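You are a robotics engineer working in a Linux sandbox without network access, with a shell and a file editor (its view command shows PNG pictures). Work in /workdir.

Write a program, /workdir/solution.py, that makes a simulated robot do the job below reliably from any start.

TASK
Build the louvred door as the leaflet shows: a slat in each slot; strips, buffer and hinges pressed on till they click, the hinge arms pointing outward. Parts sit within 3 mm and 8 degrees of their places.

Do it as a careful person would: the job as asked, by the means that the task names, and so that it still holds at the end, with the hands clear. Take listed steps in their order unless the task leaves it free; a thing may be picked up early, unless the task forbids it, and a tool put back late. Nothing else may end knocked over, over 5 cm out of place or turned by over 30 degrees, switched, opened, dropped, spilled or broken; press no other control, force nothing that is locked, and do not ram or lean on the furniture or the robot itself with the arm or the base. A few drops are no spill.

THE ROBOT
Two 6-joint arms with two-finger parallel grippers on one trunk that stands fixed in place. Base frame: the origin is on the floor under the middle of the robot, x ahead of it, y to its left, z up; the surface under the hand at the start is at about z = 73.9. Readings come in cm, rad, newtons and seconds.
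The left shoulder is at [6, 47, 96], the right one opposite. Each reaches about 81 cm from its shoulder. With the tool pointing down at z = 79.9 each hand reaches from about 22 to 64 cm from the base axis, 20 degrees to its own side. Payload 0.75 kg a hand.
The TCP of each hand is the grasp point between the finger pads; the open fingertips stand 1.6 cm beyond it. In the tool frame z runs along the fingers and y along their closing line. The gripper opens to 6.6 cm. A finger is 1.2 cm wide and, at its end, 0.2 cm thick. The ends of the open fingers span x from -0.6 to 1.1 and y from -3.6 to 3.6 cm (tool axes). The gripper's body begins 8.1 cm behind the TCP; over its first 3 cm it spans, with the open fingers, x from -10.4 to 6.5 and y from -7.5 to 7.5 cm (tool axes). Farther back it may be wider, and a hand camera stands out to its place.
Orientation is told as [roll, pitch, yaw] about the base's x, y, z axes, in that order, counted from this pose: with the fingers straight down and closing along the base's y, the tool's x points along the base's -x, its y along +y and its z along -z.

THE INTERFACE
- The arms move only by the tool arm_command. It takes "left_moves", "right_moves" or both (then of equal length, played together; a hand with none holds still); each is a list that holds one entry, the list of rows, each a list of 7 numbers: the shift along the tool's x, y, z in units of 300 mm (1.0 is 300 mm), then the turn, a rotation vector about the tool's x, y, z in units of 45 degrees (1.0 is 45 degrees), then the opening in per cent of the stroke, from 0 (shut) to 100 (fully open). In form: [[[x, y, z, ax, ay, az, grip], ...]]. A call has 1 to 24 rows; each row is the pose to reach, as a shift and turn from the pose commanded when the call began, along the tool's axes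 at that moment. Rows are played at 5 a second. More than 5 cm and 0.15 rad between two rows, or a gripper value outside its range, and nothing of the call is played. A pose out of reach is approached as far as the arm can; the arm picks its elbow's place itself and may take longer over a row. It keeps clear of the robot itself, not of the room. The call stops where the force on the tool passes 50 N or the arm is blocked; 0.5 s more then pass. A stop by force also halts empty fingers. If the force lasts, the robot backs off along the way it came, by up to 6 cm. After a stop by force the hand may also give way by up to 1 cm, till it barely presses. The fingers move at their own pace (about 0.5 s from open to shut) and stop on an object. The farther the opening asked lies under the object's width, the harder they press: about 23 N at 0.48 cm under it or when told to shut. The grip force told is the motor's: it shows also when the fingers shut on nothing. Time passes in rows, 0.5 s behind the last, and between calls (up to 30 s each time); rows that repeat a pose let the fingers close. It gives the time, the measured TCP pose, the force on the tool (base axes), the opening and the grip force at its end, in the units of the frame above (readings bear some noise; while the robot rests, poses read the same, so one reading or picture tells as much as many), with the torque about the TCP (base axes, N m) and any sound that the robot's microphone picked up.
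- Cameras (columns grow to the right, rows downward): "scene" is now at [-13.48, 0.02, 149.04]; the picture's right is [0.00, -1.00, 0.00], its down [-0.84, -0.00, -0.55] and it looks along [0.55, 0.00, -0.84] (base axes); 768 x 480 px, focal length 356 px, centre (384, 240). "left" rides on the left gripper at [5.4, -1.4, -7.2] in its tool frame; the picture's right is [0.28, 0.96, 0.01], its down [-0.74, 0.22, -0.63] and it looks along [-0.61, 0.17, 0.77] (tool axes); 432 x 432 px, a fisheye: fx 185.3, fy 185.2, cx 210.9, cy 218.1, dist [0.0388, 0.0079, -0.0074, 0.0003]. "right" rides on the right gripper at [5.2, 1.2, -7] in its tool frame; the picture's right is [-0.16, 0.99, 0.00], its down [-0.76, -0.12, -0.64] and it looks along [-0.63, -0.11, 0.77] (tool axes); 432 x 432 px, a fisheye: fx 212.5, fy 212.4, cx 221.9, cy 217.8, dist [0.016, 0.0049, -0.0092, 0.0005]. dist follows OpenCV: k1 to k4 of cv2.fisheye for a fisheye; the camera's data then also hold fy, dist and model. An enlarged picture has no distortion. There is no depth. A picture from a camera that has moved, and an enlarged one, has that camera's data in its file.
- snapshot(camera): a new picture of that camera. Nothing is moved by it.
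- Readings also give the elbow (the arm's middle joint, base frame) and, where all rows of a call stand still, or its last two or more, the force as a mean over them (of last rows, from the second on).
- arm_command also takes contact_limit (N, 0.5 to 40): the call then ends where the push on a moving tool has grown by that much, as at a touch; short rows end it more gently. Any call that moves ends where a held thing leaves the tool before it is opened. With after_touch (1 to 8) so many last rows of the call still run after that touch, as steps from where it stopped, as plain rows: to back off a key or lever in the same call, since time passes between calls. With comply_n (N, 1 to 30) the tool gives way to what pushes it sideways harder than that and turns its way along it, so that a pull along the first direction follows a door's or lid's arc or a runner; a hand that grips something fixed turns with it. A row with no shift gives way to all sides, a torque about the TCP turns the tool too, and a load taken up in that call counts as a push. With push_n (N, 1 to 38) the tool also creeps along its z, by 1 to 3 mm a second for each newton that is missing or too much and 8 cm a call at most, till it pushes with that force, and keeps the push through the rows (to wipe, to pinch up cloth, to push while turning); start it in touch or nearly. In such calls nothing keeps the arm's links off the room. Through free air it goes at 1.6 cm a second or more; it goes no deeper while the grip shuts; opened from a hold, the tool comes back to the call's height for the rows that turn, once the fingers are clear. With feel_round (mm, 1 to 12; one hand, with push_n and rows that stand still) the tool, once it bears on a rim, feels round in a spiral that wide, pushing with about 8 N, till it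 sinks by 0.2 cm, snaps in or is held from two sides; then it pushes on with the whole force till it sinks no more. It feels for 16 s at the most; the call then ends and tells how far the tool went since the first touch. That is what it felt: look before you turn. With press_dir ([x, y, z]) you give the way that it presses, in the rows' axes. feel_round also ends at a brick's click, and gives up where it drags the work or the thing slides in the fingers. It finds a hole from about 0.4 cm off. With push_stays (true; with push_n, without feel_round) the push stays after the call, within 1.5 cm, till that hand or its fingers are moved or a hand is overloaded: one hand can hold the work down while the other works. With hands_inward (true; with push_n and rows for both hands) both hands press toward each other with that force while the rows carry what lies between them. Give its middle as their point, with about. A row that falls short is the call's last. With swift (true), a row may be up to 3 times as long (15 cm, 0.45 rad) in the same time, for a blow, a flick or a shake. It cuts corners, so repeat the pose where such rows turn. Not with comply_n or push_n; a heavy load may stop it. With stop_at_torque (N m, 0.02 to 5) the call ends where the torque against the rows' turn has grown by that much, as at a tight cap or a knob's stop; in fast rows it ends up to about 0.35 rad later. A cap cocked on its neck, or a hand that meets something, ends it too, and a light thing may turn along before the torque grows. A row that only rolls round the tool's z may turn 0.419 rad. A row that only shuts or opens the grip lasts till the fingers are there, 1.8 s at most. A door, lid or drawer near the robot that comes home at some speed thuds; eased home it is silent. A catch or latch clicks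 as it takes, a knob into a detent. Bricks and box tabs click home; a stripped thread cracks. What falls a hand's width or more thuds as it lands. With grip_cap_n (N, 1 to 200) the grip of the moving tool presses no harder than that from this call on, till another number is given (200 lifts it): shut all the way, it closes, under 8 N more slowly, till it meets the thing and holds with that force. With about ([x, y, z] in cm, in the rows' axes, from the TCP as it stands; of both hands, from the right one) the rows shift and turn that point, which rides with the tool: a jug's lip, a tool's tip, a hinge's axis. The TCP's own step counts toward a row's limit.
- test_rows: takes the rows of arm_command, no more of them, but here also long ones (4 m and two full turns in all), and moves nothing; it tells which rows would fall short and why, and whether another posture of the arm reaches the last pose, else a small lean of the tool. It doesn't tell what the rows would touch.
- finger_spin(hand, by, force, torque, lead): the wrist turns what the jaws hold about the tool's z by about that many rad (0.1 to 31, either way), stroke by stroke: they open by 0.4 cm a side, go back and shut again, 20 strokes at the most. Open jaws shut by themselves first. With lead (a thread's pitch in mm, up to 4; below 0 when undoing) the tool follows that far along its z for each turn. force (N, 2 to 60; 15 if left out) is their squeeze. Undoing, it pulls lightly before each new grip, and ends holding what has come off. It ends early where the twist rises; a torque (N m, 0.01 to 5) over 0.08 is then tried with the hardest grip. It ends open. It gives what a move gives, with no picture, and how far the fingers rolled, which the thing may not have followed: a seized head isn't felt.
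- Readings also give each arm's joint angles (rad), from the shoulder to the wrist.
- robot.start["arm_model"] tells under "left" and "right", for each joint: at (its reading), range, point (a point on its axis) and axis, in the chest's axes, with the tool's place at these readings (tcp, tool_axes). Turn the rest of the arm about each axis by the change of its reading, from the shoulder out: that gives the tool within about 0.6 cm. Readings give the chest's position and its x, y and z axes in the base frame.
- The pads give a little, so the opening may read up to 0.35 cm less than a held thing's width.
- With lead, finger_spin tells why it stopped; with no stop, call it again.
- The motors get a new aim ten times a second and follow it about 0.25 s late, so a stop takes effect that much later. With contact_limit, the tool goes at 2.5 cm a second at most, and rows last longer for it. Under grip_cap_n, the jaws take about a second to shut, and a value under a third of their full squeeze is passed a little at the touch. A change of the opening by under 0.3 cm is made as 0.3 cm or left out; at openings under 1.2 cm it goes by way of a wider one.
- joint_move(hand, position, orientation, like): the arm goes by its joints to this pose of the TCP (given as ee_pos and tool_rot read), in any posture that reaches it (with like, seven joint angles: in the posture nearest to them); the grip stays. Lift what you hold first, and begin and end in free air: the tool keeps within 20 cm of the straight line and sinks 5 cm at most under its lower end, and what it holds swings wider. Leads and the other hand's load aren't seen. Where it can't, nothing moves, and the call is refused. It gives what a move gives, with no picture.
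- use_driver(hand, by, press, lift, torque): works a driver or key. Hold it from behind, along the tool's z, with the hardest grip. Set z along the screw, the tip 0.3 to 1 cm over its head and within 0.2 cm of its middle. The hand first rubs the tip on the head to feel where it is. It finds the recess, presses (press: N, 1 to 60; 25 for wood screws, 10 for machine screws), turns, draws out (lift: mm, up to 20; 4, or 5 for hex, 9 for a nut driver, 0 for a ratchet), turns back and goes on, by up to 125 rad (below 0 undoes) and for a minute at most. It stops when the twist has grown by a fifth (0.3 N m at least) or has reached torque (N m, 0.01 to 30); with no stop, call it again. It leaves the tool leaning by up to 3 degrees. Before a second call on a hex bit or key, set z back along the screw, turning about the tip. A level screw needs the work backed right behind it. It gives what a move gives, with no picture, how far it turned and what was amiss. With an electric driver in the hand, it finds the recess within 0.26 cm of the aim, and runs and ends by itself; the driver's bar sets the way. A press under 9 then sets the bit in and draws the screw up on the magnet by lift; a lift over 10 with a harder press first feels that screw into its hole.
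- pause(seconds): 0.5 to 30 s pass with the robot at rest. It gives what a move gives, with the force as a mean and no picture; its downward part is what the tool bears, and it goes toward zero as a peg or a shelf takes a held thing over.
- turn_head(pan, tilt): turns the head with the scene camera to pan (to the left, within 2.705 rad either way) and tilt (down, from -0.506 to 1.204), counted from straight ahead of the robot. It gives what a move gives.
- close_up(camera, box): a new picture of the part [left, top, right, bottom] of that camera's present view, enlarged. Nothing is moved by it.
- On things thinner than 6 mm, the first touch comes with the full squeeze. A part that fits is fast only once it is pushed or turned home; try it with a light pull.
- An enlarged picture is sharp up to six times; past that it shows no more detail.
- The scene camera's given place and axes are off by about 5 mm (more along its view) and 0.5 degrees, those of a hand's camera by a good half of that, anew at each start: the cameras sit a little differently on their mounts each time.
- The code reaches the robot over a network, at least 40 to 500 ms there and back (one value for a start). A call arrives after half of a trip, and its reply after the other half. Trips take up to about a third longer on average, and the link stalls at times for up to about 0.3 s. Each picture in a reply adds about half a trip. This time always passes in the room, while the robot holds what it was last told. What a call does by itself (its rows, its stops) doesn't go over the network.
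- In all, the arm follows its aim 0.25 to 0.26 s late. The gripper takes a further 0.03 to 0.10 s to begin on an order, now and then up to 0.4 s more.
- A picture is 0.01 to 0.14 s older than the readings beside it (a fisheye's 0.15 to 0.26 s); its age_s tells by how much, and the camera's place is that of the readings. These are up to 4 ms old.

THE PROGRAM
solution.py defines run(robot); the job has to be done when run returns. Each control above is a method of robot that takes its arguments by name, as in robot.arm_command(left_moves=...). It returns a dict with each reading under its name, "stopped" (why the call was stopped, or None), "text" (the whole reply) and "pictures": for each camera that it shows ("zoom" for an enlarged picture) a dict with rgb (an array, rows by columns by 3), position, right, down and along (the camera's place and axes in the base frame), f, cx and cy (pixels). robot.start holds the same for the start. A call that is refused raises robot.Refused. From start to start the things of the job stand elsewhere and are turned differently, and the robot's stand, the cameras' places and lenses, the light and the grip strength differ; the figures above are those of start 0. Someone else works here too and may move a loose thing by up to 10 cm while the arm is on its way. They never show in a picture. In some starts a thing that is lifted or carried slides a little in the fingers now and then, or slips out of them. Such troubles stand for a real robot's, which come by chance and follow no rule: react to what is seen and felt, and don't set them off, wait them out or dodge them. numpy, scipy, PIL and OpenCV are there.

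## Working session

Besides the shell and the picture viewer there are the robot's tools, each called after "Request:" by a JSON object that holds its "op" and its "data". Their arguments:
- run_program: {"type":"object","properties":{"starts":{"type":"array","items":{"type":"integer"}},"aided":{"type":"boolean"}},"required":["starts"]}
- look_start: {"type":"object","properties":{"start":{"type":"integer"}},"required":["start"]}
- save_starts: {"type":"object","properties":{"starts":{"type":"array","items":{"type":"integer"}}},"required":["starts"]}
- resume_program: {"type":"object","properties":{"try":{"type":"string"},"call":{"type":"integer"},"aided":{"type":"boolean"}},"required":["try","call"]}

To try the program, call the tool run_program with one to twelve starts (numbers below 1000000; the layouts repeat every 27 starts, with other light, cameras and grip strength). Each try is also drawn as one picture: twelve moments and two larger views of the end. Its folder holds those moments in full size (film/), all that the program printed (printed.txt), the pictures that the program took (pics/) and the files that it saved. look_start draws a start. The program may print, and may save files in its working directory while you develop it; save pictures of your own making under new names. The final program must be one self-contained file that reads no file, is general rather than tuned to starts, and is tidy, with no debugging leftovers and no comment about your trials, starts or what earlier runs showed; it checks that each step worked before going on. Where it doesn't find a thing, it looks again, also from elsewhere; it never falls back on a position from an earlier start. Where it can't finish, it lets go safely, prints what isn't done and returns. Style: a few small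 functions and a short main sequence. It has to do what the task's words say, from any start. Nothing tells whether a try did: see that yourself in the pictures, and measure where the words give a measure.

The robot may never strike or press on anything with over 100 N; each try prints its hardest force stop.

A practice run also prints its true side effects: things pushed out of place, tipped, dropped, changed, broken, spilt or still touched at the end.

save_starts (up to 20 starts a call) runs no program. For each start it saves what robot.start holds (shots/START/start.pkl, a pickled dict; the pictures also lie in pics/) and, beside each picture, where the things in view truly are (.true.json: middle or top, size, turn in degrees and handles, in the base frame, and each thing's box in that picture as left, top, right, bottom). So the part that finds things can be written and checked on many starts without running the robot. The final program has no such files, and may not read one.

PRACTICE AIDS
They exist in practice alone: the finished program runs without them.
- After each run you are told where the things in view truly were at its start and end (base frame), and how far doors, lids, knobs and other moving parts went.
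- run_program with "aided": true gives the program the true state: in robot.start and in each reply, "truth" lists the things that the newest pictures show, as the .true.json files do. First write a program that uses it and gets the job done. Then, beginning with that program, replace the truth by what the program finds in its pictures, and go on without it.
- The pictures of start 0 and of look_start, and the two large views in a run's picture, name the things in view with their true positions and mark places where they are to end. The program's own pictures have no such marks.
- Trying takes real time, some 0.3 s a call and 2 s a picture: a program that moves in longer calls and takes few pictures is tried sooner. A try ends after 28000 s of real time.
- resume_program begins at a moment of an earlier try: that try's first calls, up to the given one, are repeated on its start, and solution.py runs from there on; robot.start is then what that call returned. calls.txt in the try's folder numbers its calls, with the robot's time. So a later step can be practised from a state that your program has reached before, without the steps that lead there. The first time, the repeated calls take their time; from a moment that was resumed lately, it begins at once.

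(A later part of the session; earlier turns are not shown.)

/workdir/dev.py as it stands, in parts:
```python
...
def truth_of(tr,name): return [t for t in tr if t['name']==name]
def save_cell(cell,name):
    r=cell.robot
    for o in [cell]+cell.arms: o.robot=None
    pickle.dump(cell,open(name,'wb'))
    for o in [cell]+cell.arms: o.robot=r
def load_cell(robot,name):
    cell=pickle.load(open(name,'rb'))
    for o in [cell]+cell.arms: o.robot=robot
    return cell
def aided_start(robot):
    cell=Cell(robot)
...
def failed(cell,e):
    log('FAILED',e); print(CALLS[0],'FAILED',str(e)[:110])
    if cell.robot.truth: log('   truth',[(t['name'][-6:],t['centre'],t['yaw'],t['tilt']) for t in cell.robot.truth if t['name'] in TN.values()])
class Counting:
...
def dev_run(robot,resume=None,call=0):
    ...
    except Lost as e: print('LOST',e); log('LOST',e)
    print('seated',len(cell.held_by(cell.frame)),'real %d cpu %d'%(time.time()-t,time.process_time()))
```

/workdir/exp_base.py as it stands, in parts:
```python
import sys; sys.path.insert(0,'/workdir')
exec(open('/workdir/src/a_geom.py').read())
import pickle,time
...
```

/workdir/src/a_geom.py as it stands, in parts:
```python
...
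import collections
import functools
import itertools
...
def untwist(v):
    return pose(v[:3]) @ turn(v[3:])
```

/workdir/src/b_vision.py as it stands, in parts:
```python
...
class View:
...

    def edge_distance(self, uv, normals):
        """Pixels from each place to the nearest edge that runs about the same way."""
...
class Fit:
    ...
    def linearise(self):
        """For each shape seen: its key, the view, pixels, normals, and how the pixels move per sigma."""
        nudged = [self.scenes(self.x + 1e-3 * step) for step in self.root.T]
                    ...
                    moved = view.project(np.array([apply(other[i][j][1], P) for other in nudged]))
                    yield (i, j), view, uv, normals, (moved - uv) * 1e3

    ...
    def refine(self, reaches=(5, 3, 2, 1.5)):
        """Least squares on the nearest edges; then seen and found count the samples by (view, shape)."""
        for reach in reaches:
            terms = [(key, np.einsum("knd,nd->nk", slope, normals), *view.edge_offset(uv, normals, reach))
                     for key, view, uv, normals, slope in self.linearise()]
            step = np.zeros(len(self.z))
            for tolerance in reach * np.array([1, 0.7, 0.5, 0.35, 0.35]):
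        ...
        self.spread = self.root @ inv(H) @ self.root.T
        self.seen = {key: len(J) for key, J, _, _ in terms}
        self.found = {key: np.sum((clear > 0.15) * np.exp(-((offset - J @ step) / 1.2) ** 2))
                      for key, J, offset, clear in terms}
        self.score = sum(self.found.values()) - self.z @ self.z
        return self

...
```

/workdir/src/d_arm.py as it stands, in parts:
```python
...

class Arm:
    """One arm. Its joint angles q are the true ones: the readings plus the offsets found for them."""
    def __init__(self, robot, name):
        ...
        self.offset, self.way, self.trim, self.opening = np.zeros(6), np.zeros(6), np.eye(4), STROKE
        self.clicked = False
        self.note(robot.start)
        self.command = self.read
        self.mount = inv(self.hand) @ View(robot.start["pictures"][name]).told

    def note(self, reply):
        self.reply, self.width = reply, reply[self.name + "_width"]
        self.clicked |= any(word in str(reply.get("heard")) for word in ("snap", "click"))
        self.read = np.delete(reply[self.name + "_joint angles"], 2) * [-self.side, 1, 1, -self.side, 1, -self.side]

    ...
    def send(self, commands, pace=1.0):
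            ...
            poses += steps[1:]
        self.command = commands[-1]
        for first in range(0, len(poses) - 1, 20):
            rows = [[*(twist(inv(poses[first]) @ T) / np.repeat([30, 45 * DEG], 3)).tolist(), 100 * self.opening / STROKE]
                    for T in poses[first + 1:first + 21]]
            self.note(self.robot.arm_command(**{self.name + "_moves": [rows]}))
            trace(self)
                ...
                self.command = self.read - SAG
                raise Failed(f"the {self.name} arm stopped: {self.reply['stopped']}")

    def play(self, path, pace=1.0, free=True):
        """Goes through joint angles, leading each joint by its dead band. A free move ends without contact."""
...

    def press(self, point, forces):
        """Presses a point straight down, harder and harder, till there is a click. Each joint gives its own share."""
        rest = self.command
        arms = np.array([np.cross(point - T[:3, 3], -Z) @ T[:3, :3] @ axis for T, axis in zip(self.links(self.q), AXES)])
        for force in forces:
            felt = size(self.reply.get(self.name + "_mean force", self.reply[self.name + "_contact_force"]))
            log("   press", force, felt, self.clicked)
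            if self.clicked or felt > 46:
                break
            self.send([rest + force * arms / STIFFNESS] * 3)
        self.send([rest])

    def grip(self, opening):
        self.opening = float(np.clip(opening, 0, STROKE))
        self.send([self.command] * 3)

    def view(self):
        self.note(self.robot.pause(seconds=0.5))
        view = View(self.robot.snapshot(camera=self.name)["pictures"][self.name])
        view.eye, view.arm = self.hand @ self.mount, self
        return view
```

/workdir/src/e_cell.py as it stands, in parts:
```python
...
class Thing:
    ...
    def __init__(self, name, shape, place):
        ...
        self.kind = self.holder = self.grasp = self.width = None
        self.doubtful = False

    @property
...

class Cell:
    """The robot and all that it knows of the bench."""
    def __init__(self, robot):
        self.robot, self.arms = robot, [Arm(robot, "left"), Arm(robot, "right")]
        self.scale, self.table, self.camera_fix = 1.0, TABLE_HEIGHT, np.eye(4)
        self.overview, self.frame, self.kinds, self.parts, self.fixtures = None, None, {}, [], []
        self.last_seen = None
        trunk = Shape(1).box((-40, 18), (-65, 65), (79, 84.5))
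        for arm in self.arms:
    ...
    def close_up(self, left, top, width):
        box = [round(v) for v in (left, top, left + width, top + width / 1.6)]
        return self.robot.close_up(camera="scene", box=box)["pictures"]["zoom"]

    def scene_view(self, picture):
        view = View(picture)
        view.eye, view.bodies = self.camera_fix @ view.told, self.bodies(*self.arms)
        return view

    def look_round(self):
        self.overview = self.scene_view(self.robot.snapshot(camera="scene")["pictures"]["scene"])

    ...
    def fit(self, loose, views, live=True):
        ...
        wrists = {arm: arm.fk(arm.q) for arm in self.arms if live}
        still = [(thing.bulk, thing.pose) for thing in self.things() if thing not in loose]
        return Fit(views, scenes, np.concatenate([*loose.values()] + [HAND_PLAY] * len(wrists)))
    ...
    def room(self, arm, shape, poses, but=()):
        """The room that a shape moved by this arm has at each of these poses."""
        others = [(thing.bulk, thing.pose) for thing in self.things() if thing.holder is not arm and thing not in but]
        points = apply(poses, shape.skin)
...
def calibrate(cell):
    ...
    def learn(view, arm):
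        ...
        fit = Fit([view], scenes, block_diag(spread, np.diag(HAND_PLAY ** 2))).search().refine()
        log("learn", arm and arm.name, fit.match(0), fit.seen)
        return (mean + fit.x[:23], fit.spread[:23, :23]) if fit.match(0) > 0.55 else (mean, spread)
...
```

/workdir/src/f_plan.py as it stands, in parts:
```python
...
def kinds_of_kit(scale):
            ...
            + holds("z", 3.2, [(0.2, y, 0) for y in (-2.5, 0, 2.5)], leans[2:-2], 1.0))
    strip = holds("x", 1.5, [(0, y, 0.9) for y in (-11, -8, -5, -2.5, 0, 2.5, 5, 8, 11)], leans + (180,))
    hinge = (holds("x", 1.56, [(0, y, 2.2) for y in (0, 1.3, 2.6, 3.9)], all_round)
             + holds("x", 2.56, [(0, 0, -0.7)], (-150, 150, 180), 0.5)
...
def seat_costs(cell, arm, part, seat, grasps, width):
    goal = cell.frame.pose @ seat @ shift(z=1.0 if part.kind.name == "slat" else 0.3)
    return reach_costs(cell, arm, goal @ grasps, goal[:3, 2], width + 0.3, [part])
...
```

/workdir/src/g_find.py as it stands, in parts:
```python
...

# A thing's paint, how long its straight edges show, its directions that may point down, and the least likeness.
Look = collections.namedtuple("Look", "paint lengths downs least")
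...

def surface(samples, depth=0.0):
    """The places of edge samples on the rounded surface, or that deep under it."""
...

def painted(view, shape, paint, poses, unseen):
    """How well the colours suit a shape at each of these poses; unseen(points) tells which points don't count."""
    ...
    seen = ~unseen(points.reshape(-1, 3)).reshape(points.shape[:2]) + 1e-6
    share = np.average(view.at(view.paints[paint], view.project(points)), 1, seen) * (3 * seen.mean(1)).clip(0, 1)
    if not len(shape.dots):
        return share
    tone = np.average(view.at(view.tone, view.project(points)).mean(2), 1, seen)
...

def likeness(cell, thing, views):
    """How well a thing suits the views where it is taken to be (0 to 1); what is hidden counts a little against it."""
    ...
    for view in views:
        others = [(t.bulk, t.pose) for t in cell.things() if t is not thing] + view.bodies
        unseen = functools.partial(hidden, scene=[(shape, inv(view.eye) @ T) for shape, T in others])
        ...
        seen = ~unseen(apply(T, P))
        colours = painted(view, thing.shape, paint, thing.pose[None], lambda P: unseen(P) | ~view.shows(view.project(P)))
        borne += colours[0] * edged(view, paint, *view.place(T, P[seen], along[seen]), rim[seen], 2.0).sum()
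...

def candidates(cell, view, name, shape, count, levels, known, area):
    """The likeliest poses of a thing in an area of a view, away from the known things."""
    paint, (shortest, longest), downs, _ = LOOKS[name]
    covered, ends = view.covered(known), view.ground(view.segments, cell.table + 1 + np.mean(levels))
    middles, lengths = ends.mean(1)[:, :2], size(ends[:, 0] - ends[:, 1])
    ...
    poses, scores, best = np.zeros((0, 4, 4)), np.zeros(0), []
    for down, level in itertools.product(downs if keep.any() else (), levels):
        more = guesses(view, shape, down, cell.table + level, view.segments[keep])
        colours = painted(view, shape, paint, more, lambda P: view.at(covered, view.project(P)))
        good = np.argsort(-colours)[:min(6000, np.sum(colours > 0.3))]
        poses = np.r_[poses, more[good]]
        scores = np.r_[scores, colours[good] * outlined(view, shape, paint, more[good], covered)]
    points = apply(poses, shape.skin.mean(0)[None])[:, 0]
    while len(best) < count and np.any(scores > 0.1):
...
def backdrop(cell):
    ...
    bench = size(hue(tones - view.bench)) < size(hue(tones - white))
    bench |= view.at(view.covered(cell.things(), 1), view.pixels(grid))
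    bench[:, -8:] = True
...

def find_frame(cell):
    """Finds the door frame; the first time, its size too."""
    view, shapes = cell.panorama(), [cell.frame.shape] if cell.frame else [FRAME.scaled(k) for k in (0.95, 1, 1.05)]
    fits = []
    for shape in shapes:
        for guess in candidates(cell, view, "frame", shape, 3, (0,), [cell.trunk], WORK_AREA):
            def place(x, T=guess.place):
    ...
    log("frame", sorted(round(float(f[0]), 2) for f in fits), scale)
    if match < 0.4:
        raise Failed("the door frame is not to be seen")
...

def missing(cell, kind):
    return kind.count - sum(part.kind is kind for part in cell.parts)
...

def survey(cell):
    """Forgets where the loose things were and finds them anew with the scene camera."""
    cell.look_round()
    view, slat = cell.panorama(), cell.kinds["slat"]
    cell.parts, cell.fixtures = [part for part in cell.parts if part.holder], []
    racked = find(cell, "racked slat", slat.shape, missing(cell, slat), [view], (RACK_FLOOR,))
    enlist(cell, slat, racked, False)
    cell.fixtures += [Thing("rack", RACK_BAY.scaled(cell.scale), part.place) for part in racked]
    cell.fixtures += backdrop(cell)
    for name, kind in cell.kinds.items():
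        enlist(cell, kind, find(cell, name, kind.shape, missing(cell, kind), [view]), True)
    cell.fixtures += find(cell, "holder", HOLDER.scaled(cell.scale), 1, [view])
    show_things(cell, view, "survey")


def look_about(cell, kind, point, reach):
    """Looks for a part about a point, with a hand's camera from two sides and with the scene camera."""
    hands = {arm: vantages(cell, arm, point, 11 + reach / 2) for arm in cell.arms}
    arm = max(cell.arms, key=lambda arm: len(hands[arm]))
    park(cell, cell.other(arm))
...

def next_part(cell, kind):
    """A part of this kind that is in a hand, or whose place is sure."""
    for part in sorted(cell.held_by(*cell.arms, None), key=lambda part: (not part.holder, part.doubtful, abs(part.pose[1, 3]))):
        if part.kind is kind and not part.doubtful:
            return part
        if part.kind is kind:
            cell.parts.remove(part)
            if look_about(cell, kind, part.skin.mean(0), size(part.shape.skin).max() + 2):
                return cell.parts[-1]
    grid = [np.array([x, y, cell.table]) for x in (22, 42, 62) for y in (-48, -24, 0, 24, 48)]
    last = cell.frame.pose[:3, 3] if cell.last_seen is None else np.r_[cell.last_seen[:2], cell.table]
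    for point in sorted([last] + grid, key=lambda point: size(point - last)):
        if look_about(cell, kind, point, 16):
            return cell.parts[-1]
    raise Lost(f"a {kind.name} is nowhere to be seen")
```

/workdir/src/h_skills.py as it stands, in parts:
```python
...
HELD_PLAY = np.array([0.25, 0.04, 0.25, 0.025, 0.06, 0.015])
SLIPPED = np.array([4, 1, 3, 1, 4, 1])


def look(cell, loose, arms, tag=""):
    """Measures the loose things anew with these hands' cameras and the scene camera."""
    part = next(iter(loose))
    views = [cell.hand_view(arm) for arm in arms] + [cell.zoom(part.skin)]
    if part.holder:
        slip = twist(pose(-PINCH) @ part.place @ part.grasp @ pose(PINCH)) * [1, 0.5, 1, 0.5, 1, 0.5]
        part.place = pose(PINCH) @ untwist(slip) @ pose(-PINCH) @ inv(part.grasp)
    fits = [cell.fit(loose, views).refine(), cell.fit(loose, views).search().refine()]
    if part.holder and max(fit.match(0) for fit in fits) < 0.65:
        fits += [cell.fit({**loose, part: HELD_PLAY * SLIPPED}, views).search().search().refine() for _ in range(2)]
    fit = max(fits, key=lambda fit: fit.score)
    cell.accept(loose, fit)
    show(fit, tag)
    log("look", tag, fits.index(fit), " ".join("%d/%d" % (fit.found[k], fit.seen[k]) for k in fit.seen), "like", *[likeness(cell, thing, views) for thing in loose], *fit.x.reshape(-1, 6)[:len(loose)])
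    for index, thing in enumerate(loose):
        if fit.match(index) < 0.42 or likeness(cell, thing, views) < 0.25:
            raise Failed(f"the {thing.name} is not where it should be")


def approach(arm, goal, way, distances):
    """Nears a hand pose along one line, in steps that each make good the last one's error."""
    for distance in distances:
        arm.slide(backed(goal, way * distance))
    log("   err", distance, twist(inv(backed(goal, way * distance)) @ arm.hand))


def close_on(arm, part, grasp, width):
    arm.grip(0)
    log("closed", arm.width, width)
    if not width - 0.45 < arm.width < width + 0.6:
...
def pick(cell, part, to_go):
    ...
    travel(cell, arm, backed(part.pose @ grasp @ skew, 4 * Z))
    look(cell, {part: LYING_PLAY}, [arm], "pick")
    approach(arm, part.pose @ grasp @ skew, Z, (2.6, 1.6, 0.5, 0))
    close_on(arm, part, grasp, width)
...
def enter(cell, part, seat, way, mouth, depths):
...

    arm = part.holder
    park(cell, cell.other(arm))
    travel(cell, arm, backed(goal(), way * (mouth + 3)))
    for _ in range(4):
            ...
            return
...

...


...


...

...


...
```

View /workdir/v/leaf.jpg

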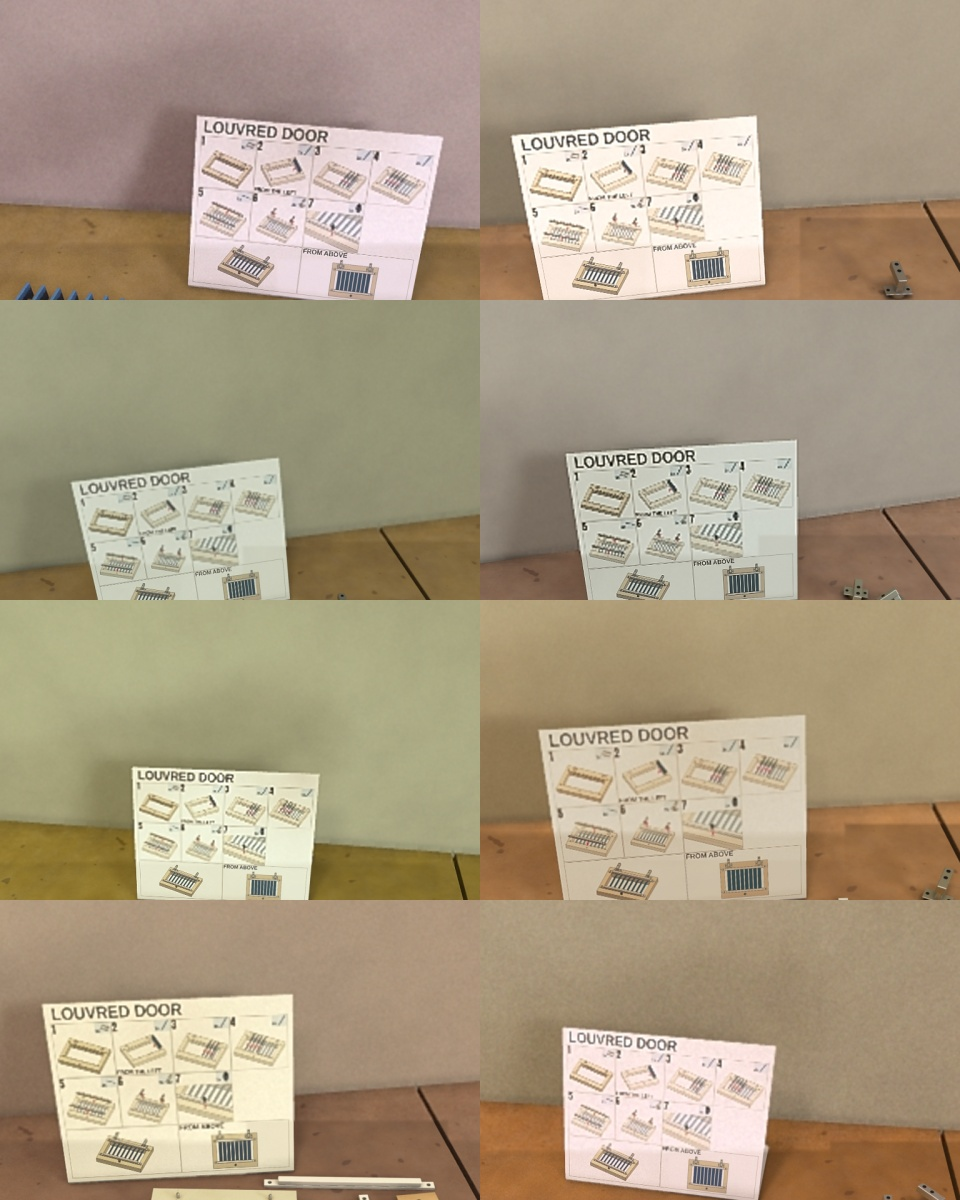

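```bash
cd /workdir && mkdir -p bak && cp -r src bak/src_021 && cat > e1.py <<'E'
from ed import *
V,A,C,P,G,H,M=['src/'+f+'.py' for f in 'b_vision d_arm e_cell f_plan g_find h_skills z_main'.split()]
# ---- vision
setdef(V,'covered','''
    def covered(self, scene, spare=3):
        """Which pixels a scene of (shape, pose) covers, with some to spare."""
        mask = np.zeros(self.size[::-1], np.uint8)
        for P in (apply(inv(self.eye) @ T, hull) for shape, T in scene for hull in shape.hulls):
            P = P[unit(P)[:, 2] > 0.2]
            if len(P):
                cv2.fillConvexPoly(mask, cv2.convexHull(self.project(P).round().astype(np.int32)), 1)
        return cv2.dilate(mask, np.ones((3, 3)), iterations=spare) > 0
''')
sub(V,'''    def edge_distance(self''','''    def edge_distance(self''',
'''"""For each shape seen: its key, the view, pixels, normals, and how the pixels move per sigma."""''',
'''"""For each shape seen: its samples' labels, the view, pixels, normals, and how the pixels move per sigma."""''',
'''yield (i, j), view, uv''','''yield np.outer(np.ones(len(P)), [i, j, 0]) + np.outer(along[:, 1] ** 2 > 0.9, Z), view, uv''',
'''then seen and found count the samples by (view, shape)."""''','''then hits tells how well each sample is borne out."""''',
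'''            terms = [(key, np.einsum''','''            terms = [(labels, np.einsum''','for key, view, uv, normals, slope in self.linearise()]\n            step','for labels, view, uv, normals, slope in self.linearise()]\n            step',
'''        self.seen = {key: len(J) for key, J, _, _ in terms}
        self.found = {key: np.sum((clear > 0.15) * np.exp(-((offset - J @ step) / 1.2) ** 2))
                      for key, J, offset, clear in terms}
        self.score = sum(self.found.values()) - self.z @ self.z
''','''        self.labels = np.concatenate([np.zeros((0, 3))] + [term[0] for term in terms])
        self.hits = np.concatenate([[]] + [(clear > 0.15) * np.exp(-((offset - J @ step) / 1.2) ** 2)
                                           for _, J, offset, clear in terms])
        self.score = self.hits.sum() - self.z @ self.z
''')
setdef(V,'match','''
    def match(self, index):
        """The share of a shape's visible edges that the pictures bear out."""
        hits = self.hits[self.labels[:, 1] == index]
        return hits.sum() / (len(hits) + 3)

    def worst_match(self, index):
        """The same for the view, or the direction (lengthwise or not), that bears it out least."""
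        views, shapes, lengthwise = self.labels.T
        groups = [views == i for i in range(len(self.views))] + [lengthwise == i for i in (0, 1)]
        return min((hits.sum() + 7) / (len(hits) + 10) for hits in (self.hits[group & (shapes == index)] for group in groups))
''')
# ---- arm
sub(A,'''class Arm:''','''class Controls:
    """Calls the robot's controls, and counts the clicks that are heard meanwhile."""

    def __init__(self, robot):
        self.robot, self.start, self.clicks = robot, robot.start, 0

    def call(self, control, **arguments):
        try:
            reply = getattr(self.robot, control)(**arguments)
        except self.robot.Refused as refusal:
            raise Failed(f"{control} was refused: {refusal}") from None
        self.clicks += any(word in str(reply.get("heard")) for word in ("snap", "click"))
        return reply

    def snapshot(self, camera):
        return self.call("snapshot", camera=camera)["pictures"][camera]


class Arm:''',
'''        self.clicked = False
''','',
'''        self.clicked |= any(word in str(reply.get("heard")) for word in ("snap", "click"))
''','',
'''        self.command = self.read
''','''        self.command, self.benches = self.read, []
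''',
'self.robot.arm_command(**{','self.robot.call("arm_command", **{',
'''        self.command = commands[-1]
        for first''','''        for first''',
'''stopped: {self.reply['stopped']}")
''','''stopped: {self.reply['stopped']}")
        self.command = commands[-1]
''')
setdef(A,'press','''
    def press(self, point, forces):
        """Presses a point straight down, harder and harder, till there is a click. Each joint gives its own share."""
        rest, clicks = self.command, self.robot.clicks
        levers = np.array([np.cross(point - T[:3, 3], -Z) @ T[:3, :3] @ axis for T, axis in zip(self.links(self.q), AXES)])
        for force in forces:
            felt = size(self.reply.get(self.name + "_mean force", self.reply[self.name + "_contact_force"]))
            log("   press", force, felt, self.robot.clicks > clicks, self.hand[:3, 3])
            if self.robot.clicks > clicks or felt > 46:
                break
            self.send([rest + force * levers / STIFFNESS] * 3)
        self.send([rest])
''')
setdef(A,'grip','''
    def grip(self, opening):
        """Sets the fingers; where the jolt of their touch stops them, they are told once more."""
        self.opening = float(np.clip(opening, 0, STROKE))
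        try:
            self.send([self.command] * 3)
        except Failed:
            self.send([self.command] * 3)
''')
setdef(A,'view','''
    def view(self):
        self.note(self.robot.call("pause", seconds=0.5))
        view = View(self.robot.snapshot(self.name))
        self.benches += [view.bench] * (len(self.benches) < 7)
        view.eye, view.arm, view.bench = self.hand @ self.mount, self, np.median(self.benches, 0)
        return view
''')
# ---- cell
sub(C,'''        self.robot, self.arms = robot, [Arm(robot, "left"), Arm(robot, "right")]
''','''        self.robot = Controls(robot)
        self.arms = [Arm(self.robot, "left"), Arm(self.robot, "right")]
''',
'self.robot.close_up(camera="scene", box=box)','self.robot.call("close_up", camera="scene", box=box)',
'''        view.eye, view.bodies = self.camera_fix @ view.told, self.bodies(*self.arms)
''','''        view.eye, view.bodies = self.camera_fix @ view.told, self.bodies(*self.arms)
        view.bench = (self.overview or view).bench
''',
'self.scene_view(self.robot.snapshot(camera="scene")["pictures"]["scene"])','self.scene_view(self.robot.snapshot("scene"))',
'fit.match(0), fit.seen)','fit.match(0), len(fit.hits))',
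'''        self.doubtful = False
''','''        self.doubtful = self.fast = False
''',
'''class Cell:''','''def scene_of(things):
    return [(thing.bulk, thing.pose) for thing in things]


class Cell:''',
'still = [(thing.bulk, thing.pose) for thing in self.things() if thing not in loose]','still = scene_of(thing for thing in self.things() if thing not in loose)',
'others = [(thing.bulk, thing.pose) for thing in self.things() if thing.holder is not arm and thing not in but]','others = scene_of(thing for thing in self.things() if thing.holder is not arm and thing not in but)')
# ---- plan
sub(P,'''    strip = holds("x", 1.5, [(0, y, 0.9) for y in (-11, -8, -5, -2.5, 0, 2.5, 5, 8, 11)], leans + (180,))
''','''    strip = [hold for lean in leans + (180,) for hold in holds(
        "x", 1.45, [(0, y, 1.05 + 0.15 * abs(np.sin(lean * DEG))) for y in (-11, -8, -5, -2.5, 0, 2.5, 5, 8, 11)], [lean])]
''','else 0.3)','else 0.15)')
E
python e1.py
```

```text
(no output)
```

```bash
cd /workdir && cat > e2.py <<'E'
from ed import *
V,A,C,P,G,H,M=['src/'+f+'.py' for f in 'b_vision d_arm e_cell f_plan g_find h_skills z_main'.split()]
sub('src/a_geom.py','''    return pose(v[:3]) @ turn(v[3:])
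''','''    return pose(v[:3]) @ turn(v[3:])


def scatter(sigma, count):
    """Random steps, from small ones up to about sigma."""
    twists = RANDOM.normal(0, sigma, (count, 6)) * RANDOM.uniform(0.1, 1, (count, 1))
    steps = np.tile(np.eye(4), (count, 1, 1))
    steps[:, :3, :3], steps[:, :3, 3] = Rotation.from_rotvec(twists[:, 3:]).as_matrix(), twists[:, :3]
    return steps
''')
sub(C,'''        self.last_seen = None
''','''        self.leads = []
''')
sub(G,'def painted(view, shape, paint, poses, unseen):','def painted(view, shape, paint, poses, unseen, trust=0.0):',
'''    share = np.average(view.at(view.paints[paint], view.project(points)), 1, seen) * (3 * seen.mean(1)).clip(0, 1)
''','''    share = np.average(view.at(view.paints[paint], view.project(points)), 1, seen)
    share = trust + (share - trust) * (3 * seen.mean(1)).clip(0, 1)
''',
'others = [(t.bulk, t.pose) for t in cell.things() if t is not thing] + view.bodies','others = scene_of(other for other in cell.things() if other is not thing) + view.bodies',
'~view.shows(view.project(P)))','~view.shows(view.project(P)), 0.6)',
'''def likeness(cell''','''def rating(view, shape, paint, poses, covered, most=6000):
    """Colours and edges together; only the poses with the best colours are rated."""
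    colours = painted(view, shape, paint, poses, lambda P: view.at(covered, view.project(P)))
    good, scores = np.argsort(-colours)[:min(most, np.sum(colours > 0.3))], np.zeros(len(poses))
    scores[good] = colours[good] * outlined(view, shape, paint, poses[good], covered)
    return scores


def breed(thing, views, poses, vary):
    """The pose of a thing that suits the views best, bred from these; vary(poses, k) gives changed ones."""
    masks, paint = [view.covered(view.bodies) for view in views], LOOKS[thing.name].paint
    for k in np.geomspace(1, 0.1, 8):
        scores = sum(rating(view, thing.shape, paint, poses, mask, 1500) for view, mask in zip(views, masks))
        best = poses[np.argsort(-scores)[:30]]
        poses = np.r_[best, vary(best.repeat(10, 0), k)]
    return best[0]


def likeness(cell''',
'view.covered(known), view.ground','view.covered(scene_of(known)), view.ground',
'''        colours = painted(view, shape, paint, more, lambda P: view.at(covered, view.project(P)))
        good = np.argsort(-colours)[:min(6000, np.sum(colours > 0.3))]
        poses = np.r_[poses, more[good]]
        scores = np.r_[scores, colours[good] * outlined(view, shape, paint, more[good], covered)]
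''','''        rated = rating(view, shape, paint, more, covered, min(6000, 48000 // len(rests)))
        poses, scores = np.r_[poses, more[rated > 0.1]], np.r_[scores, rated[rated > 0.1]]
''',
'def candidates(cell, view, name, shape, count, levels, known, area):','def candidates(cell, view, name, shape, count, rests, known, area):',
'paint, (shortest, longest), downs, _ = LOOKS[name]','paint, (shortest, longest), _, _ = LOOKS[name]',
'cell.table + 1 + np.mean(levels))','cell.table + 1.5)',
'for down, level in itertools.product(downs if keep.any() else (), levels):','for down, level in rests * bool(keep.any()):',
'view.covered(cell.things(), 1)','view.covered(scene_of(cell.things()), 1)',
'for k in (0.95, 1, 1.05)]','for k in (0.92, 0.96, 1, 1.04, 1.08, 1.12)]',
'"frame", shape, 3, (0,), [cell.trunk]','"frame", shape, 4 if cell.frame else 2, LOOKS["frame"].rests, [cell.trunk]',
)
s=open(G).read(); i=s.index("# A thing's paint"); j=s.index('def surface')
s=s[:i]+'''# A thing's paint, how long its straight edges show, how it may rest (its direction that points down, and its height
# over the bench), and the least likeness at which it counts as found.
Look = collections.namedtuple("Look", "paint lengths rests least")
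HINGE_DOWNS = [-Z, (0, 0.62, -0.78), (0.3, 0.57, -0.77), (-0.3, 0.57, -0.77), (0.86, 0, 0.5), (-0.86, 0, 0.5), Z, (0, -1, 0.2)]
LOOKS = {
    "frame": Look("white", (8, 40), [(-Z, 0)], 0.4),
    "holder": Look("wood", (5, 31), [(-Z, 0), (X, 0)], 0.66),
    "racked slat": Look("lit blue", (4, 18), [(-Z, 0.8)], 0.62),
    "slat": Look("blue", (4, 20), [(X, 0)], 0.5),
    "strip": Look("white", (6, 36), [(-Z, 0), (X, 0), (Z, 0)], 0.58),
    "hinge": Look("steel", (1.2, 7), [(down, 0) for down in HINGE_DOWNS] + [(-Z, 0.55)], 0.5),
    "buffer": Look("grey", (0.5, 3.2), [(X, 0)], 0.33),
}
FOUND_PLAY = np.array([0.4, 0.4, 0.1, 0.03, 0.03, 0.06])
CLOSE_PLAY = np.array([0.4, 0.4, 0.3, 0.09, 0.09, 0.06])


'''+s[j:]
open(G,'w').write(s)
setdef(G,'find','''
def sift(cell, things, views, count, play):
    """Fits each of the things to the views and gives up to count that are borne out, the best first."""
    rated, found = [], []
    for thing in things:
        thing.place = thing.nudged(untwist(cell.fit({thing: play}, views, live=False).refine().x))
        rated.append((likeness(cell, thing, views), thing))
    for score, thing in sorted(rated, key=lambda pair: -pair[0]):
        uv = views[0].pixels(apply(thing.pose, spots(thing.shape, LOOKS[thing.name].paint)))
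        if score > LOOKS[thing.name].least and views[0].at(views[0].covered(scene_of(found)), uv).mean() < 0.4:
            found.append(thing)
    log("find", things and things[0].name, count, [("*" if t in found else "") + "%d" % (100 * s) for s, t in sorted(rated, key=lambda p: -p[0])[:count + 3]], *[t.pose[:3, 3].round(1) for t in found[:3]])
    return found[:count]


def find(cell, view, name, shape, count):
    """Up to count more things of a kind that the panorama shows."""
    things = candidates(cell, view, name, shape, count + 10, LOOKS[name].rests, cell.things(), WORK_AREA)
    return sift(cell, things, [view], count, FOUND_PLAY)


def tumbled(cell, kind, views, area):
    """Likely poses of a part that may lean on something or lie on top of it."""
    def free(poses):
        return poses[cell.room(cell.arms[0], kind.shape, poses) > -0.25]

    def vary(poses, k):
        return free(poses @ scatter(k * np.r_[0.6, 0.6, 0.6, 0.6 / levers], len(poses)))

    levers = np.array([size(np.cross(kind.shape.skin, axis)).max() for axis in (X, Y, Z)])
    for view in views:
        rests = [(down + RANDOM.normal(0, tilt, 3) * [1, min(1, 3 / levers[0]), 1], level)
                 for down, _ in LOOKS[kind.name].rests[:4] for tilt in (0, 0.3, 0.6, 1.5, 3)
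                 for level in np.array([0, 1.7, FRAME_HEIGHT]) * cell.scale]
        things = candidates(cell, view, kind.name, kind.shape, 300, rests, [cell.trunk], area)
        poses = free(np.array([thing.pose for thing in things]).reshape(-1, 4, 4))
        if len(poses):
            yield Thing(kind.name, kind.shape, breed(things[0], views, poses, vary))
''')
sub(G,'if match < 0.4:','if match < LOOKS["frame"].least:')
setdef(G,'survey','''
def survey(cell):
    """Finds the loose things anew with the scene camera; their old places and the runners-up are kept as leads."""
    cell.look_round()
    view, slat = cell.panorama(), cell.kinds["slat"]
    cell.leads = cell.held_by(None) + cell.leads
    cell.parts, cell.fixtures = [part for part in cell.parts if part.holder], []
    racked = find(cell, view, "racked slat", slat.shape, missing(cell, slat))
    enlist(cell, slat, racked, False)
    cell.fixtures += [Thing("rack", RACK_BAY.scaled(cell.scale), part.place) for part in racked]
    cell.fixtures += backdrop(cell)
    for name, kind in cell.kinds.items():
        if count := missing(cell, kind):
            found = find(cell, view, name, kind.shape, count + 2)
            enlist(cell, kind, found[:count], True)
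            cell.leads += found[count:]
    cell.fixtures += find(cell, view, "holder", HOLDER.scaled(cell.scale), 1)
    show_things(cell, view, "survey")
''')
setdef(G,'look_about','''
def look_about(cell, kind, point, reach, leads=(), anyhow=True):
    """Looks for a part about a point, with the scene camera and with a hand's camera from two sides."""
    for arm in cell.arms:
        park(cell, arm)
    area = point[:2] + [[-reach], [reach]]
    views = [cell.zoom(rectangle(*area.T, point[2]))]
    arm, hands = max(((arm, vantages(cell, arm, point, 11 + reach / 2)) for arm in cell.arms), key=lambda pair: len(pair[1]))
    ways = unit(apply(hands, arm.mount[None, :3, 3])[:, 0] - point)
    for _ in range(min(2, len(hands))):
        apart = np.min([size(ways - unit(view.eye[:3, 3] - point)) for view in views], 0)
        travel(cell, arm, hands[np.argmax(apart.clip(0, 0.7) + 1.5 * ways[:, 2])])
        views.insert(0, cell.hand_view(arm))
    keep(cell, "about", views, kind.name, area)
    known, things = [thing for thing in cell.things() if thing.name != "holder"], list(leads)
    for view in views:
        things += candidates(cell, view, kind.name, kind.shape, 10, LOOKS[kind.name].rests, known, area)
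    found = sift(cell, things, views, 1, CLOSE_PLAY)
    if anyhow:
        found = sift(cell, found + list(tumbled(cell, kind, views, area)), views, 1, CLOSE_PLAY)
    enlist(cell, kind, found, False)
    show_things(cell, views, "about", found)
    return found


def hunt(cell, kind, lead):
    """Looks for a part under the place where one was last seen or suspected."""
    return look_about(cell, kind, np.r_[lead[:2, 3], cell.table + 1], 16, [Thing(kind.name, kind.shape, lead)])
''')
setdef(G,'next_part','''
def next_part(cell, kind):
    """A part of this kind that is in a hand, or whose place is sure."""
    for part in sorted(cell.held_by(*cell.arms, None), key=lambda part: (not part.holder, size(part.pose - cell.frame.pose).sum())):
        if part.kind is kind and not part.doubtful:
            return part
        if part.kind is kind:
            cell.parts.remove(part)
            if look_about(cell, kind, part.skin.mean(0), size(part.shape.skin).max() + 2, [part], False):
                return cell.parts[-1]
            raise Failed(f"the {kind.name} is not where it was seen")
    places = [lead.pose for lead in cell.leads if lead.shape is kind.shape]
    places += [shift(x, y) for y in (-24, -48, 0, 24, 48) for x in (42, 62, 22)]
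    while places:
        if hunt(cell, kind, places[0]):
            return cell.parts[-1]
        places = [place for place in places if size(place[:2, 3] - places[0][:2, 3]) > 7]
    raise Lost(f"a {kind.name} is nowhere to be seen")
''')
E
python e2.py
```

```text
(no output)
```

```bash
cd /workdir && cat > e3.py <<'E'
from ed import *
V,A,C,P,G,H,M=['src/'+f+'.py' for f in 'b_vision d_arm e_cell f_plan g_find h_skills z_main'.split()]
setdef(G,'candidates','''
def proposals(cell, view, name, shape, rests, known, area):
    """Rated poses of a thing in an area of a view, away from the known things."""
    paint, (shortest, longest), _, _ = LOOKS[name]
    covered, ends = view.covered(scene_of(known)), view.ground(view.segments, cell.table + 1.5)
    middles, lengths = ends.mean(1)[:, :2], size(ends[:, 0] - ends[:, 1])
    keep = (lengths > shortest) & (lengths < longest) & np.all(middles.clip(*area) == middles, 1)
    keep &= ~view.at(covered, view.segments.mean(1))
    keep &= ~hidden(apply(inv(view.eye), ends.mean(1)), [(body, inv(view.eye) @ T) for body, T in view.bodies])
    poses, scores = np.zeros((0, 4, 4)), np.zeros(0)
    for down, level in rests * bool(keep.any()):
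        more = guesses(view, shape, down, cell.table + level, view.segments[keep])
        rated = rating(view, shape, paint, more, covered, min(6000, 48000 // len(rests)))
        poses, scores = np.r_[poses, more[rated > 0.1]], np.r_[scores, rated[rated > 0.1]]
    return poses, scores


def candidates(cell, view, name, shape, count, known, area=WORK_AREA):
    """The likeliest of them for a thing that rests on the bench, each unlike the others."""
    poses, scores = proposals(cell, view, name, shape, LOOKS[name].rests, known, area)
    points, best = apply(poses, shape.skin.mean(0)[None])[:, 0], []
    while len(best) < count and np.any(scores > 0.1):
        i = np.argmax(scores)
        best.append(Thing(name, shape, poses[i]))
        apart = size(points - points[i])
        axes = np.sum(poses[:, :3, :3] * poses[i, :3, :3], 1)
        alike = axes[:, 2] > 0.9 if name == "buffer" else (axes if name in ("hinge", "frame") else np.abs(axes)).min(1) > 0.97
        scores = scores * np.where(apart < 2.5, np.where(alike & (apart < 0.15 * LOOKS[name].lengths[1]), 0, 0.9), 1)
    return best
''')
sub(G,'count + 10, LOOKS[name].rests, cell.things(), WORK_AREA)','count + 10, cell.things())',
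'4 if cell.frame else 2, LOOKS["frame"].rests, [cell.trunk], WORK_AREA)','4 if cell.frame else 2, [cell.trunk])',
'kind.shape, 10, LOOKS[kind.name].rests, known, area)','kind.shape, 10, known, area)',
'''        things = candidates(cell, view, kind.name, kind.shape, 300, rests, [cell.trunk], area)
        poses = free(np.array([thing.pose for thing in things]).reshape(-1, 4, 4))
        if len(poses):
            yield Thing(kind.name, kind.shape, breed(things[0], views, poses, vary))
''','''        poses, scores = proposals(cell, view, kind.name, kind.shape, rests, [cell.trunk], area)
        poses = free(poses[np.argsort(-scores)[:5000]])
        if len(poses):
            yield Thing(kind.name, kind.shape, breed(kind, views, poses, vary))
''',
'def breed(thing, views, poses, vary):','def breed(kind, views, poses, vary):','"""The pose of a thing that suits','"""The pose of a part that suits',
'for view in views], LOOKS[thing.name].paint','for view in views], LOOKS[kind.name].paint','rating(view, thing.shape, paint, poses, mask, 1500)','rating(view, kind.shape, paint, poses, mask, 1500)',
'''    cell.look_round()
    view, slat = cell.panorama(), cell.kinds["slat"]
''','''    view, slat = look_over(cell), cell.kinds["slat"]
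    find_frame(cell, view)
''',
'def find_frame(cell):','def find_frame(cell, view):',
'view, shapes = cell.panorama(), [cell.frame.shape]','shapes = [cell.frame.shape]',
'''def missing(cell, kind):''','''def look_over(cell):
    """The panorama, with the arms out of the way."""
    park(cell, *cell.arms)
    cell.overview = cell.scene_view(cell.robot.snapshot("scene"))
    return cell.panorama()


def missing(cell, kind):''',
'''    for arm in cell.arms:
        park(cell, arm)
    area =''','''    park(cell, *cell.arms)
    area =''')
setdef(C,'look_round','')
setdef(C,'park','''
def park(cell, *arms):
    for arm in arms:
        goal = shift(24, 54 * arm.side, 110) @ TOOL_DOWN
        if size(arm.ik(goal) - arm.q) > 0.2:
            travel(cell, arm, goal)
''')
setdef(G,'next_part','''
def known_part(cell, kind):
    """A part of this kind that is in a hand, or whose place is sure or proves right from near by."""
    def rank(part):
        return not part.holder, part.doubtful, size(part.pose[:3, 3] - cell.frame.pose[:3, 3])

    for part in sorted((part for part in cell.held_by(*cell.arms, None) if part.kind is kind), key=rank):
        if not part.doubtful:
            return part
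        cell.parts.remove(part)
        if found := look_about(cell, kind, part.skin.mean(0), size(part.shape.skin).max() + 2, part.pose, False):
            return found
    return None


def next_part(cell, kind):
    """A part of this kind; if need be, the leads are followed and then the whole bench is searched."""
    part = known_part(cell, kind)
    if not part:
        survey(cell)
        part = known_part(cell, kind)
    places = [lead.pose for lead in cell.leads if lead.shape is kind.shape]
    places += [shift(x, y) for y in (-24, -48, 0, 24, 48) for x in (42, 62, 22)]
    while places and not part:
        part = hunt(cell, kind, places[0])
        places = [place for place in places if size(place[:2, 3] - places[0][:2, 3]) > 7]
    if not part:
        raise Lost(f"a {kind.name} is nowhere to be seen")
    return part
''')
sub(G,'def look_about(cell, kind, point, reach, leads=(), anyhow=True):','def look_about(cell, kind, point, reach, lead, anyhow):',
'''if thing.name != "holder"], list(leads)''','''if thing.name != "holder"], [Thing(kind.name, kind.shape, lead)]''',
'''    show_things(cell, views, "about", found)
    return found
''','''    show_things(cell, views, "about", found)
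    return found[0] if found else None
''','16, [Thing(kind.name, kind.shape, lead)])','16, lead, True)')
# ---- skills
sub(H,'SLIPPED = np.array([4, 1, 3, 1, 4, 1])','SLIP = np.array([2.0, 0.05, 0.8, 0.03, 0.5, 0.02])')
setdef(H,'look','''
def look(cell, loose, arms, tag=""):
    """Measures a part, and maybe the frame, anew with these hands' cameras and the scene camera."""
    def slipped(poses, k):
        pinch = part.holder.hand @ pose(PINCH)
        return pinch @ scatter(k * SLIP, len(poses)) @ inv(pinch) @ poses

    def best_fit():
        return max(cell.fit(loose, views).refine(), cell.fit(loose, views).search().refine(), key=lambda fit: fit.score)

    part = next(iter(loose))
    views = [cell.hand_view(arm) for arm in arms] + [cell.zoom(part.skin)]
    if part.holder:
        slip = twist(pose(-PINCH) @ part.place @ part.grasp @ pose(PINCH)) * [1, 0.5, 1, 0.5, 1, 0.5]
        part.place = pose(PINCH) @ untwist(slip) @ pose(-PINCH) @ inv(part.grasp)
    fits = [(best_fit(), part.place)]
    if part.holder and fits[0][0].worst_match(0) < 0.6:
        keep(cell, "wide", views, loose)
        part.place = inv(part.holder.hand) @ breed(part.kind, views, slipped(np.array([part.pose] * 6000), 1), slipped)
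        fits.append((best_fit(), part.place))
    fit, part.place = max(fits, key=lambda pair: pair[0].match(0))
    cell.accept(loose, fit)
    show(fit, tag)
    log("look", tag, [round(float(f.match(0)), 2) for f, _ in fits], tally(fit), "like", likeness(cell, part, views), *fit.x.reshape(-1, 6)[:len(loose)].round(2))
    for index, thing in enumerate(loose):
        if fit.match(index) < 0.45 or fit.worst_match(index) < 0.35 or thing is part and likeness(cell, part, views) < 0.25:
            keep(cell, "bad", views, loose)
            raise Failed(f"the {thing.name} is not where it should be")
''')
sub(H,'''    look(cell, {part: LYING_PLAY}, [arm], "pick")
''','''    expected = part.pose[:3, 3]
    look(cell, {part: LYING_PLAY}, [arm], "pick")
    if size(part.pose[:3, 3] - expected) > 0.8:
        raise Failed(f"the {part.name} has been moved")
''',
'''    arm = part.holder
    park(cell, cell.other(arm))
    travel(cell, arm, backed(goal(), way * (mouth + 3)))''','''    arm, clicks = part.holder, cell.robot.clicks
    park(cell, cell.other(arm))
    travel(cell, arm, backed(goal(), way * (mouth + 3)))''','if arm.clicked or misfit','if cell.robot.clicks > clicks or misfit',
'''    withdraw(cell, arm)
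    return arm
''','''    withdraw(cell, arm)
''',
'''    let_go(cell, part)
    return arm, seat


def press_on''','''    let_go(cell, part)
    confirm(cell, arm, part, seat)


def push_home(cell, arm, part, clicks):
    """Presses on the top of a seated part with the shut fingers, till one more click is heard."""
    top = part.shape.skin[:, 2].max()
    for x, y in PUSH_POINTS[part.name] * 2:
        fingers, point = apply(arm.hand, gripper_shape(0).skin), apply(part.pose, np.array([x, y, top]))
        goal = backed(arm.hand, point - fingers[fingers[:, 2] < fingers[:, 2].min() + 0.1].mean(0))
        if cell.robot.clicks == clicks and arm.margin(backed(goal, 2 * Z)) > 0:
            arm.slide(backed(goal, 2.5 * Z))
            arm.grip(0)
            approach(arm, goal, Z, (1.5, 0.8, 0.3))
            arm.slide(goal, free=False)
            arm.press(point, (6, 14, 22, 28, 32, 35, 38, 41))
            arm.slide(backed(goal, 2.5 * Z))


def press_on''')
setdef(H,'press_on','''
def press_on(cell, part, seat):
    """Sets a strip, hinge or buffer on its seat and presses it till it clicks: in the grip, and if need be from above."""
    seat = bring(cell, part, seat)
    arm, clicks = part.holder, cell.robot.clicks
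    enter(cell, part, seat, Z, 1.1 * cell.scale, [0.9, 0.5, 0.1])
    if cell.robot.clicks == clicks:
        arm.press(apply(arm.hand, PINCH) if part.name == "strip" else part.pose[:3, 3], (8, 16, 23, 29))
    let_go(cell, part)
    confirm(cell, arm, part, seat)
    push_home(cell, arm, part, clicks)
    part.fast = cell.robot.clicks > clicks
    log("   fast", part.fast)
''')
sub(H,'def confirm(cell, part, arm, seat):','def confirm(cell, arm, part, seat):',
'''0.5, 0.02])
''','''0.5, 0.02])
PUSH_POINTS = {"strip": [(0, 0), (0, 6), (0, -6)], "hinge": [(0, 0.1)], "buffer": [(0, 0)]}
''')
setdef(H,'recover','''
def recover(cell, part):
    """After a mishap with a part: sees whether it is still held, gets the hands clear, and looks the bench over anew."""
    if part and part.holder in cell.arms:
        part.holder.grip(0)
        if part.holder.width < 0.15:
            part.place, part.holder = part.pose, None
            cell.parts.remove(part)
    for arm in sorted(cell.arms, key=lambda arm: len(cell.held_by(arm))):
        if arm.opening == 0 and not cell.held_by(arm):
            arm.grip(arm.width + SPARE)
        if cell.hand_room(arm, arm.hand[None]) < 3:
            withdraw(cell, arm)
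        park(cell, arm)
    survey(cell)
    if part and not part.holder and missing(cell, part.kind):
        hunt(cell, part.kind, part.pose)
''')
open(M,'w').write('''# ---------------------------------------------------------------- the job

def prepare(cell):
    """Finds the door frame, from another side if need be, then calibrates on it and finds the parts."""
    for pan, tilt in ((0, 0.88), (0.06, 0.95), (-0.06, 0.82)):
        cell.robot.call("turn_head", pan=pan, tilt=tilt)
        with contextlib.suppress(Failed):
            find_frame(cell, look_over(cell))
            cell.fixtures = backdrop(cell)
            calibrate(cell)
            cell.kinds = kinds_of_kit(cell.scale)
            return survey(cell)
    raise Lost("the door frame is not to be seen")


def mount(cell, name, seat):
    """Fills one seat, with a fresh look at the bench after each mishap."""
    part = None
    for attempt in range(8):
        try:
            if attempt:
                recover(cell, part)
            if not part or part.holder is not cell.frame:
                part = next_part(cell, cell.kinds[name])
                (slot_in if name == "slat" else press_on)(cell, part, seat)
            return
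        except Failed as mishap:
            reason = mishap
            failed(cell, mishap)
    raise Lost(reason)


def run(robot):
    cell = Cell(robot)
    prepare(cell)
    for name, seat in seats(cell.scale):
        mount(cell, name, seat)
''')
sub('src/a_geom.py','import functools','import contextlib\nimport functools')
sub('dev.py','''def save_cell(cell,name):
    r=cell.robot
    for o in [cell]+cell.arms: o.robot=None
    pickle.dump(cell,open(name,'wb'))
    for o in [cell]+cell.arms: o.robot=r
def load_cell(robot,name):
    cell=pickle.load(open(name,'rb'))
    for o in [cell]+cell.arms: o.robot=robot
    return cell
''','''def _gs(v): return {k:x for k,x in v.__dict__.items() if k not in('tone','paints','segments','_distances')}
def _ss(v,d): v.__dict__.update(d,_distances=None,tone=cv2.GaussianBlur(np.log(d['rgb'].astype(np.float32)+40),(0,0),.8))
View.__getstate__,View.__setstate__=_gs,_ss
Controls.__getstate__=lambda c:dict(clicks=c.clicks)
def save_cell(cell,name): pickle.dump(cell,open(name,'wb'))
def load_cell(robot,name):
    cell=pickle.load(open(name,'rb')); cell.robot.robot=robot
    return cell
def keep(cell,tag,*a): save_cell((cell,*a),f'k{CALLS[0]:04d}_{tag}.pkl')
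def tally(fit):
    L=fit.labels
    return ' | '.join(' '.join('%d/%d'%(fit.hits[m].sum(),m.sum()) for i in range(len(fit.views)) for m in [(L[:,0]==i)&(L[:,1]==j)])+' w%d'%(100*fit.worst_match(j)) for j in np.unique(L[:,1]))
''','''    if cell.robot.truth: log('   truth',[(t['name'][-6:],t['centre'],t['yaw'],t['tilt']) for t in cell.robot.truth if''','''    if cell.robot.robot.truth: log('   truth',[(t['name'][-6:],t['centre'],t['yaw'],t['tilt']) for t in cell.robot.robot.truth if''',
"print('seated',len(cell.held_by(cell.frame)),","print('seated',len(cell.held_by(cell.frame)),'clicked',sum(p.fast for p in cell.parts),")
E
python e3.py && cat t15.py
```

```text
from dev import *
os.chdir('/tmp')
for s in map(int,sys.argv[1:]):
    cell=fake_cell(s); t=time.time(); print('start',s,cell.scale); CALLS[0]=s
    c2=Cell(cell.robot); c2.arms=cell.arms; c2.look_round(); find_frame(c2); print(twist(inv(cell.frame.pose)@c2.frame.pose),time.time()-t)
    cell.kinds=kinds_of_kit(cell.scale); survey(cell); print(time.time()-t)
```

```bash
cd /workdir && python - <<'E'
from ed import *
sub('src/h_skills.py','''            cell.parts.remove(part)
''','''            cell.parts.remove(part)
            cell.leads.append(part)
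''')
E
cat > t15.py <<'E'
from dev import *
os.chdir('/tmp')
for s in map(int,sys.argv[1:]):
    cell=fake_cell(s); t=time.time(); print('start',s,cell.scale); CALLS[0]=s
    c2=Cell(cell.robot.robot); c2.arms=cell.arms; find_frame(c2,look_over(c2)); print(twist(inv(cell.frame.pose)@c2.frame.pose),time.time()-t)
    cell.kinds=kinds_of_kit(cell.scale); survey(cell); print(time.time()-t)
    k=cell.kinds['hinge']; p=[p for p in cell.parts if p.kind is k][-1]; cell.parts.remove(p); area=p.pose[:2,3]+[[-16],[16]]
    v=[cell.zoom(rectangle(*area.T,75))]
    sift(cell,list(tumbled(cell,k,v,area))+[Thing('hinge',k.shape,shift(22,0))],v,1,CLOSE_PLAY); print(time.time()-t); keep(cell,'x',v)
E
python t15.py 2 5 2>&1 | cut -c1-170
```

```text
start 2 1.0694444444444444
   2 frame [0.25, 0.26, 0.27, 0.27, 0.27, 0.28, 0.28, 0.28, 0.29, 0.29, 0.3, 0.93] 1.09
[-0.746  0.74  -0.964  0.     0.    -0.002] 2.5949888229370117
   2 frame [0.25, 0.28, 0.74, 0.94] 1.07
   2 find racked slat 8 ['*92', '*91', '*91', '*90', '*89', '*89', '*88', '*86', '69', '66', '64'] [38.7 32.  77.4] [33.5 40.2 77.4] [43.8 23.8 77.4]
   2 find strip 4 ['*78', '*66', '54', '49', '41', '41', '39'] [ 47.6 -26.1  74.9] [ 46.  -45.7  74.9]
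   2 find hinge 4 ['*76', '75', '*68', '37', '36', '34', '33'] [ 67.9 -34.7  76.1] [ 49.3 -31.   76.7]
   2 find buffer 3 ['*47', '41', '28', '27', '25', '25'] [ 34.1 -31.1  75.8]
   2 find holder 1 ['*80', '64', '62', '61'] [ 46.8 -37.3  75.8]
9.61473298072815
   2 find hinge 1 ['*72', '0'] [ 49.1 -30.9  76.9]
16.888715505599976
start 5 0.9427083333333333
   5 frame [0.22, 0.23, 0.23, 0.25, 0.26, 0.26, 0.28, 0.28, 0.29, 0.29, 0.82, 0.82] 0.95
[-0.833  0.133 -0.377  0.     0.    -0.005] 2.295773983001709
   5 frame [0.26, 0.33, 0.36, 0.86] 0.94
   5 find racked slat 8 ['*90', '*88', '*87', '*86', '*86', '*86', '*85', '*85', '65', '51', '48'] [50.6 37.2 76.5] [45.4 56.3 76.5] [46.9 50.8 76.5]
   5 find strip 4 ['*72', '*70', '42', '39', '37', '36', '35'] [54.1 -9.9 74.2] [ 49.9 -14.9  74.2]
   5 find hinge 4 ['*71', '*68', '37', '35', '34', '32', '32'] [ 47.9 -23.2  75.8] [ 51.8 -30.6  75.8]
   5 find buffer 3 ['*59', '58', '36', '*34', '32', '32'] [ 66.8 -22.5  74.9] [ 58.3 -62.7  75. ]
   5 find holder 1 ['*80', '56', '55', '55'] [ 45.  -23.4  75. ]
8.628374099731445
   5 find hinge 1 ['*69', '0'] [ 52.4 -30.9  75.1]
14.074927806854248
```

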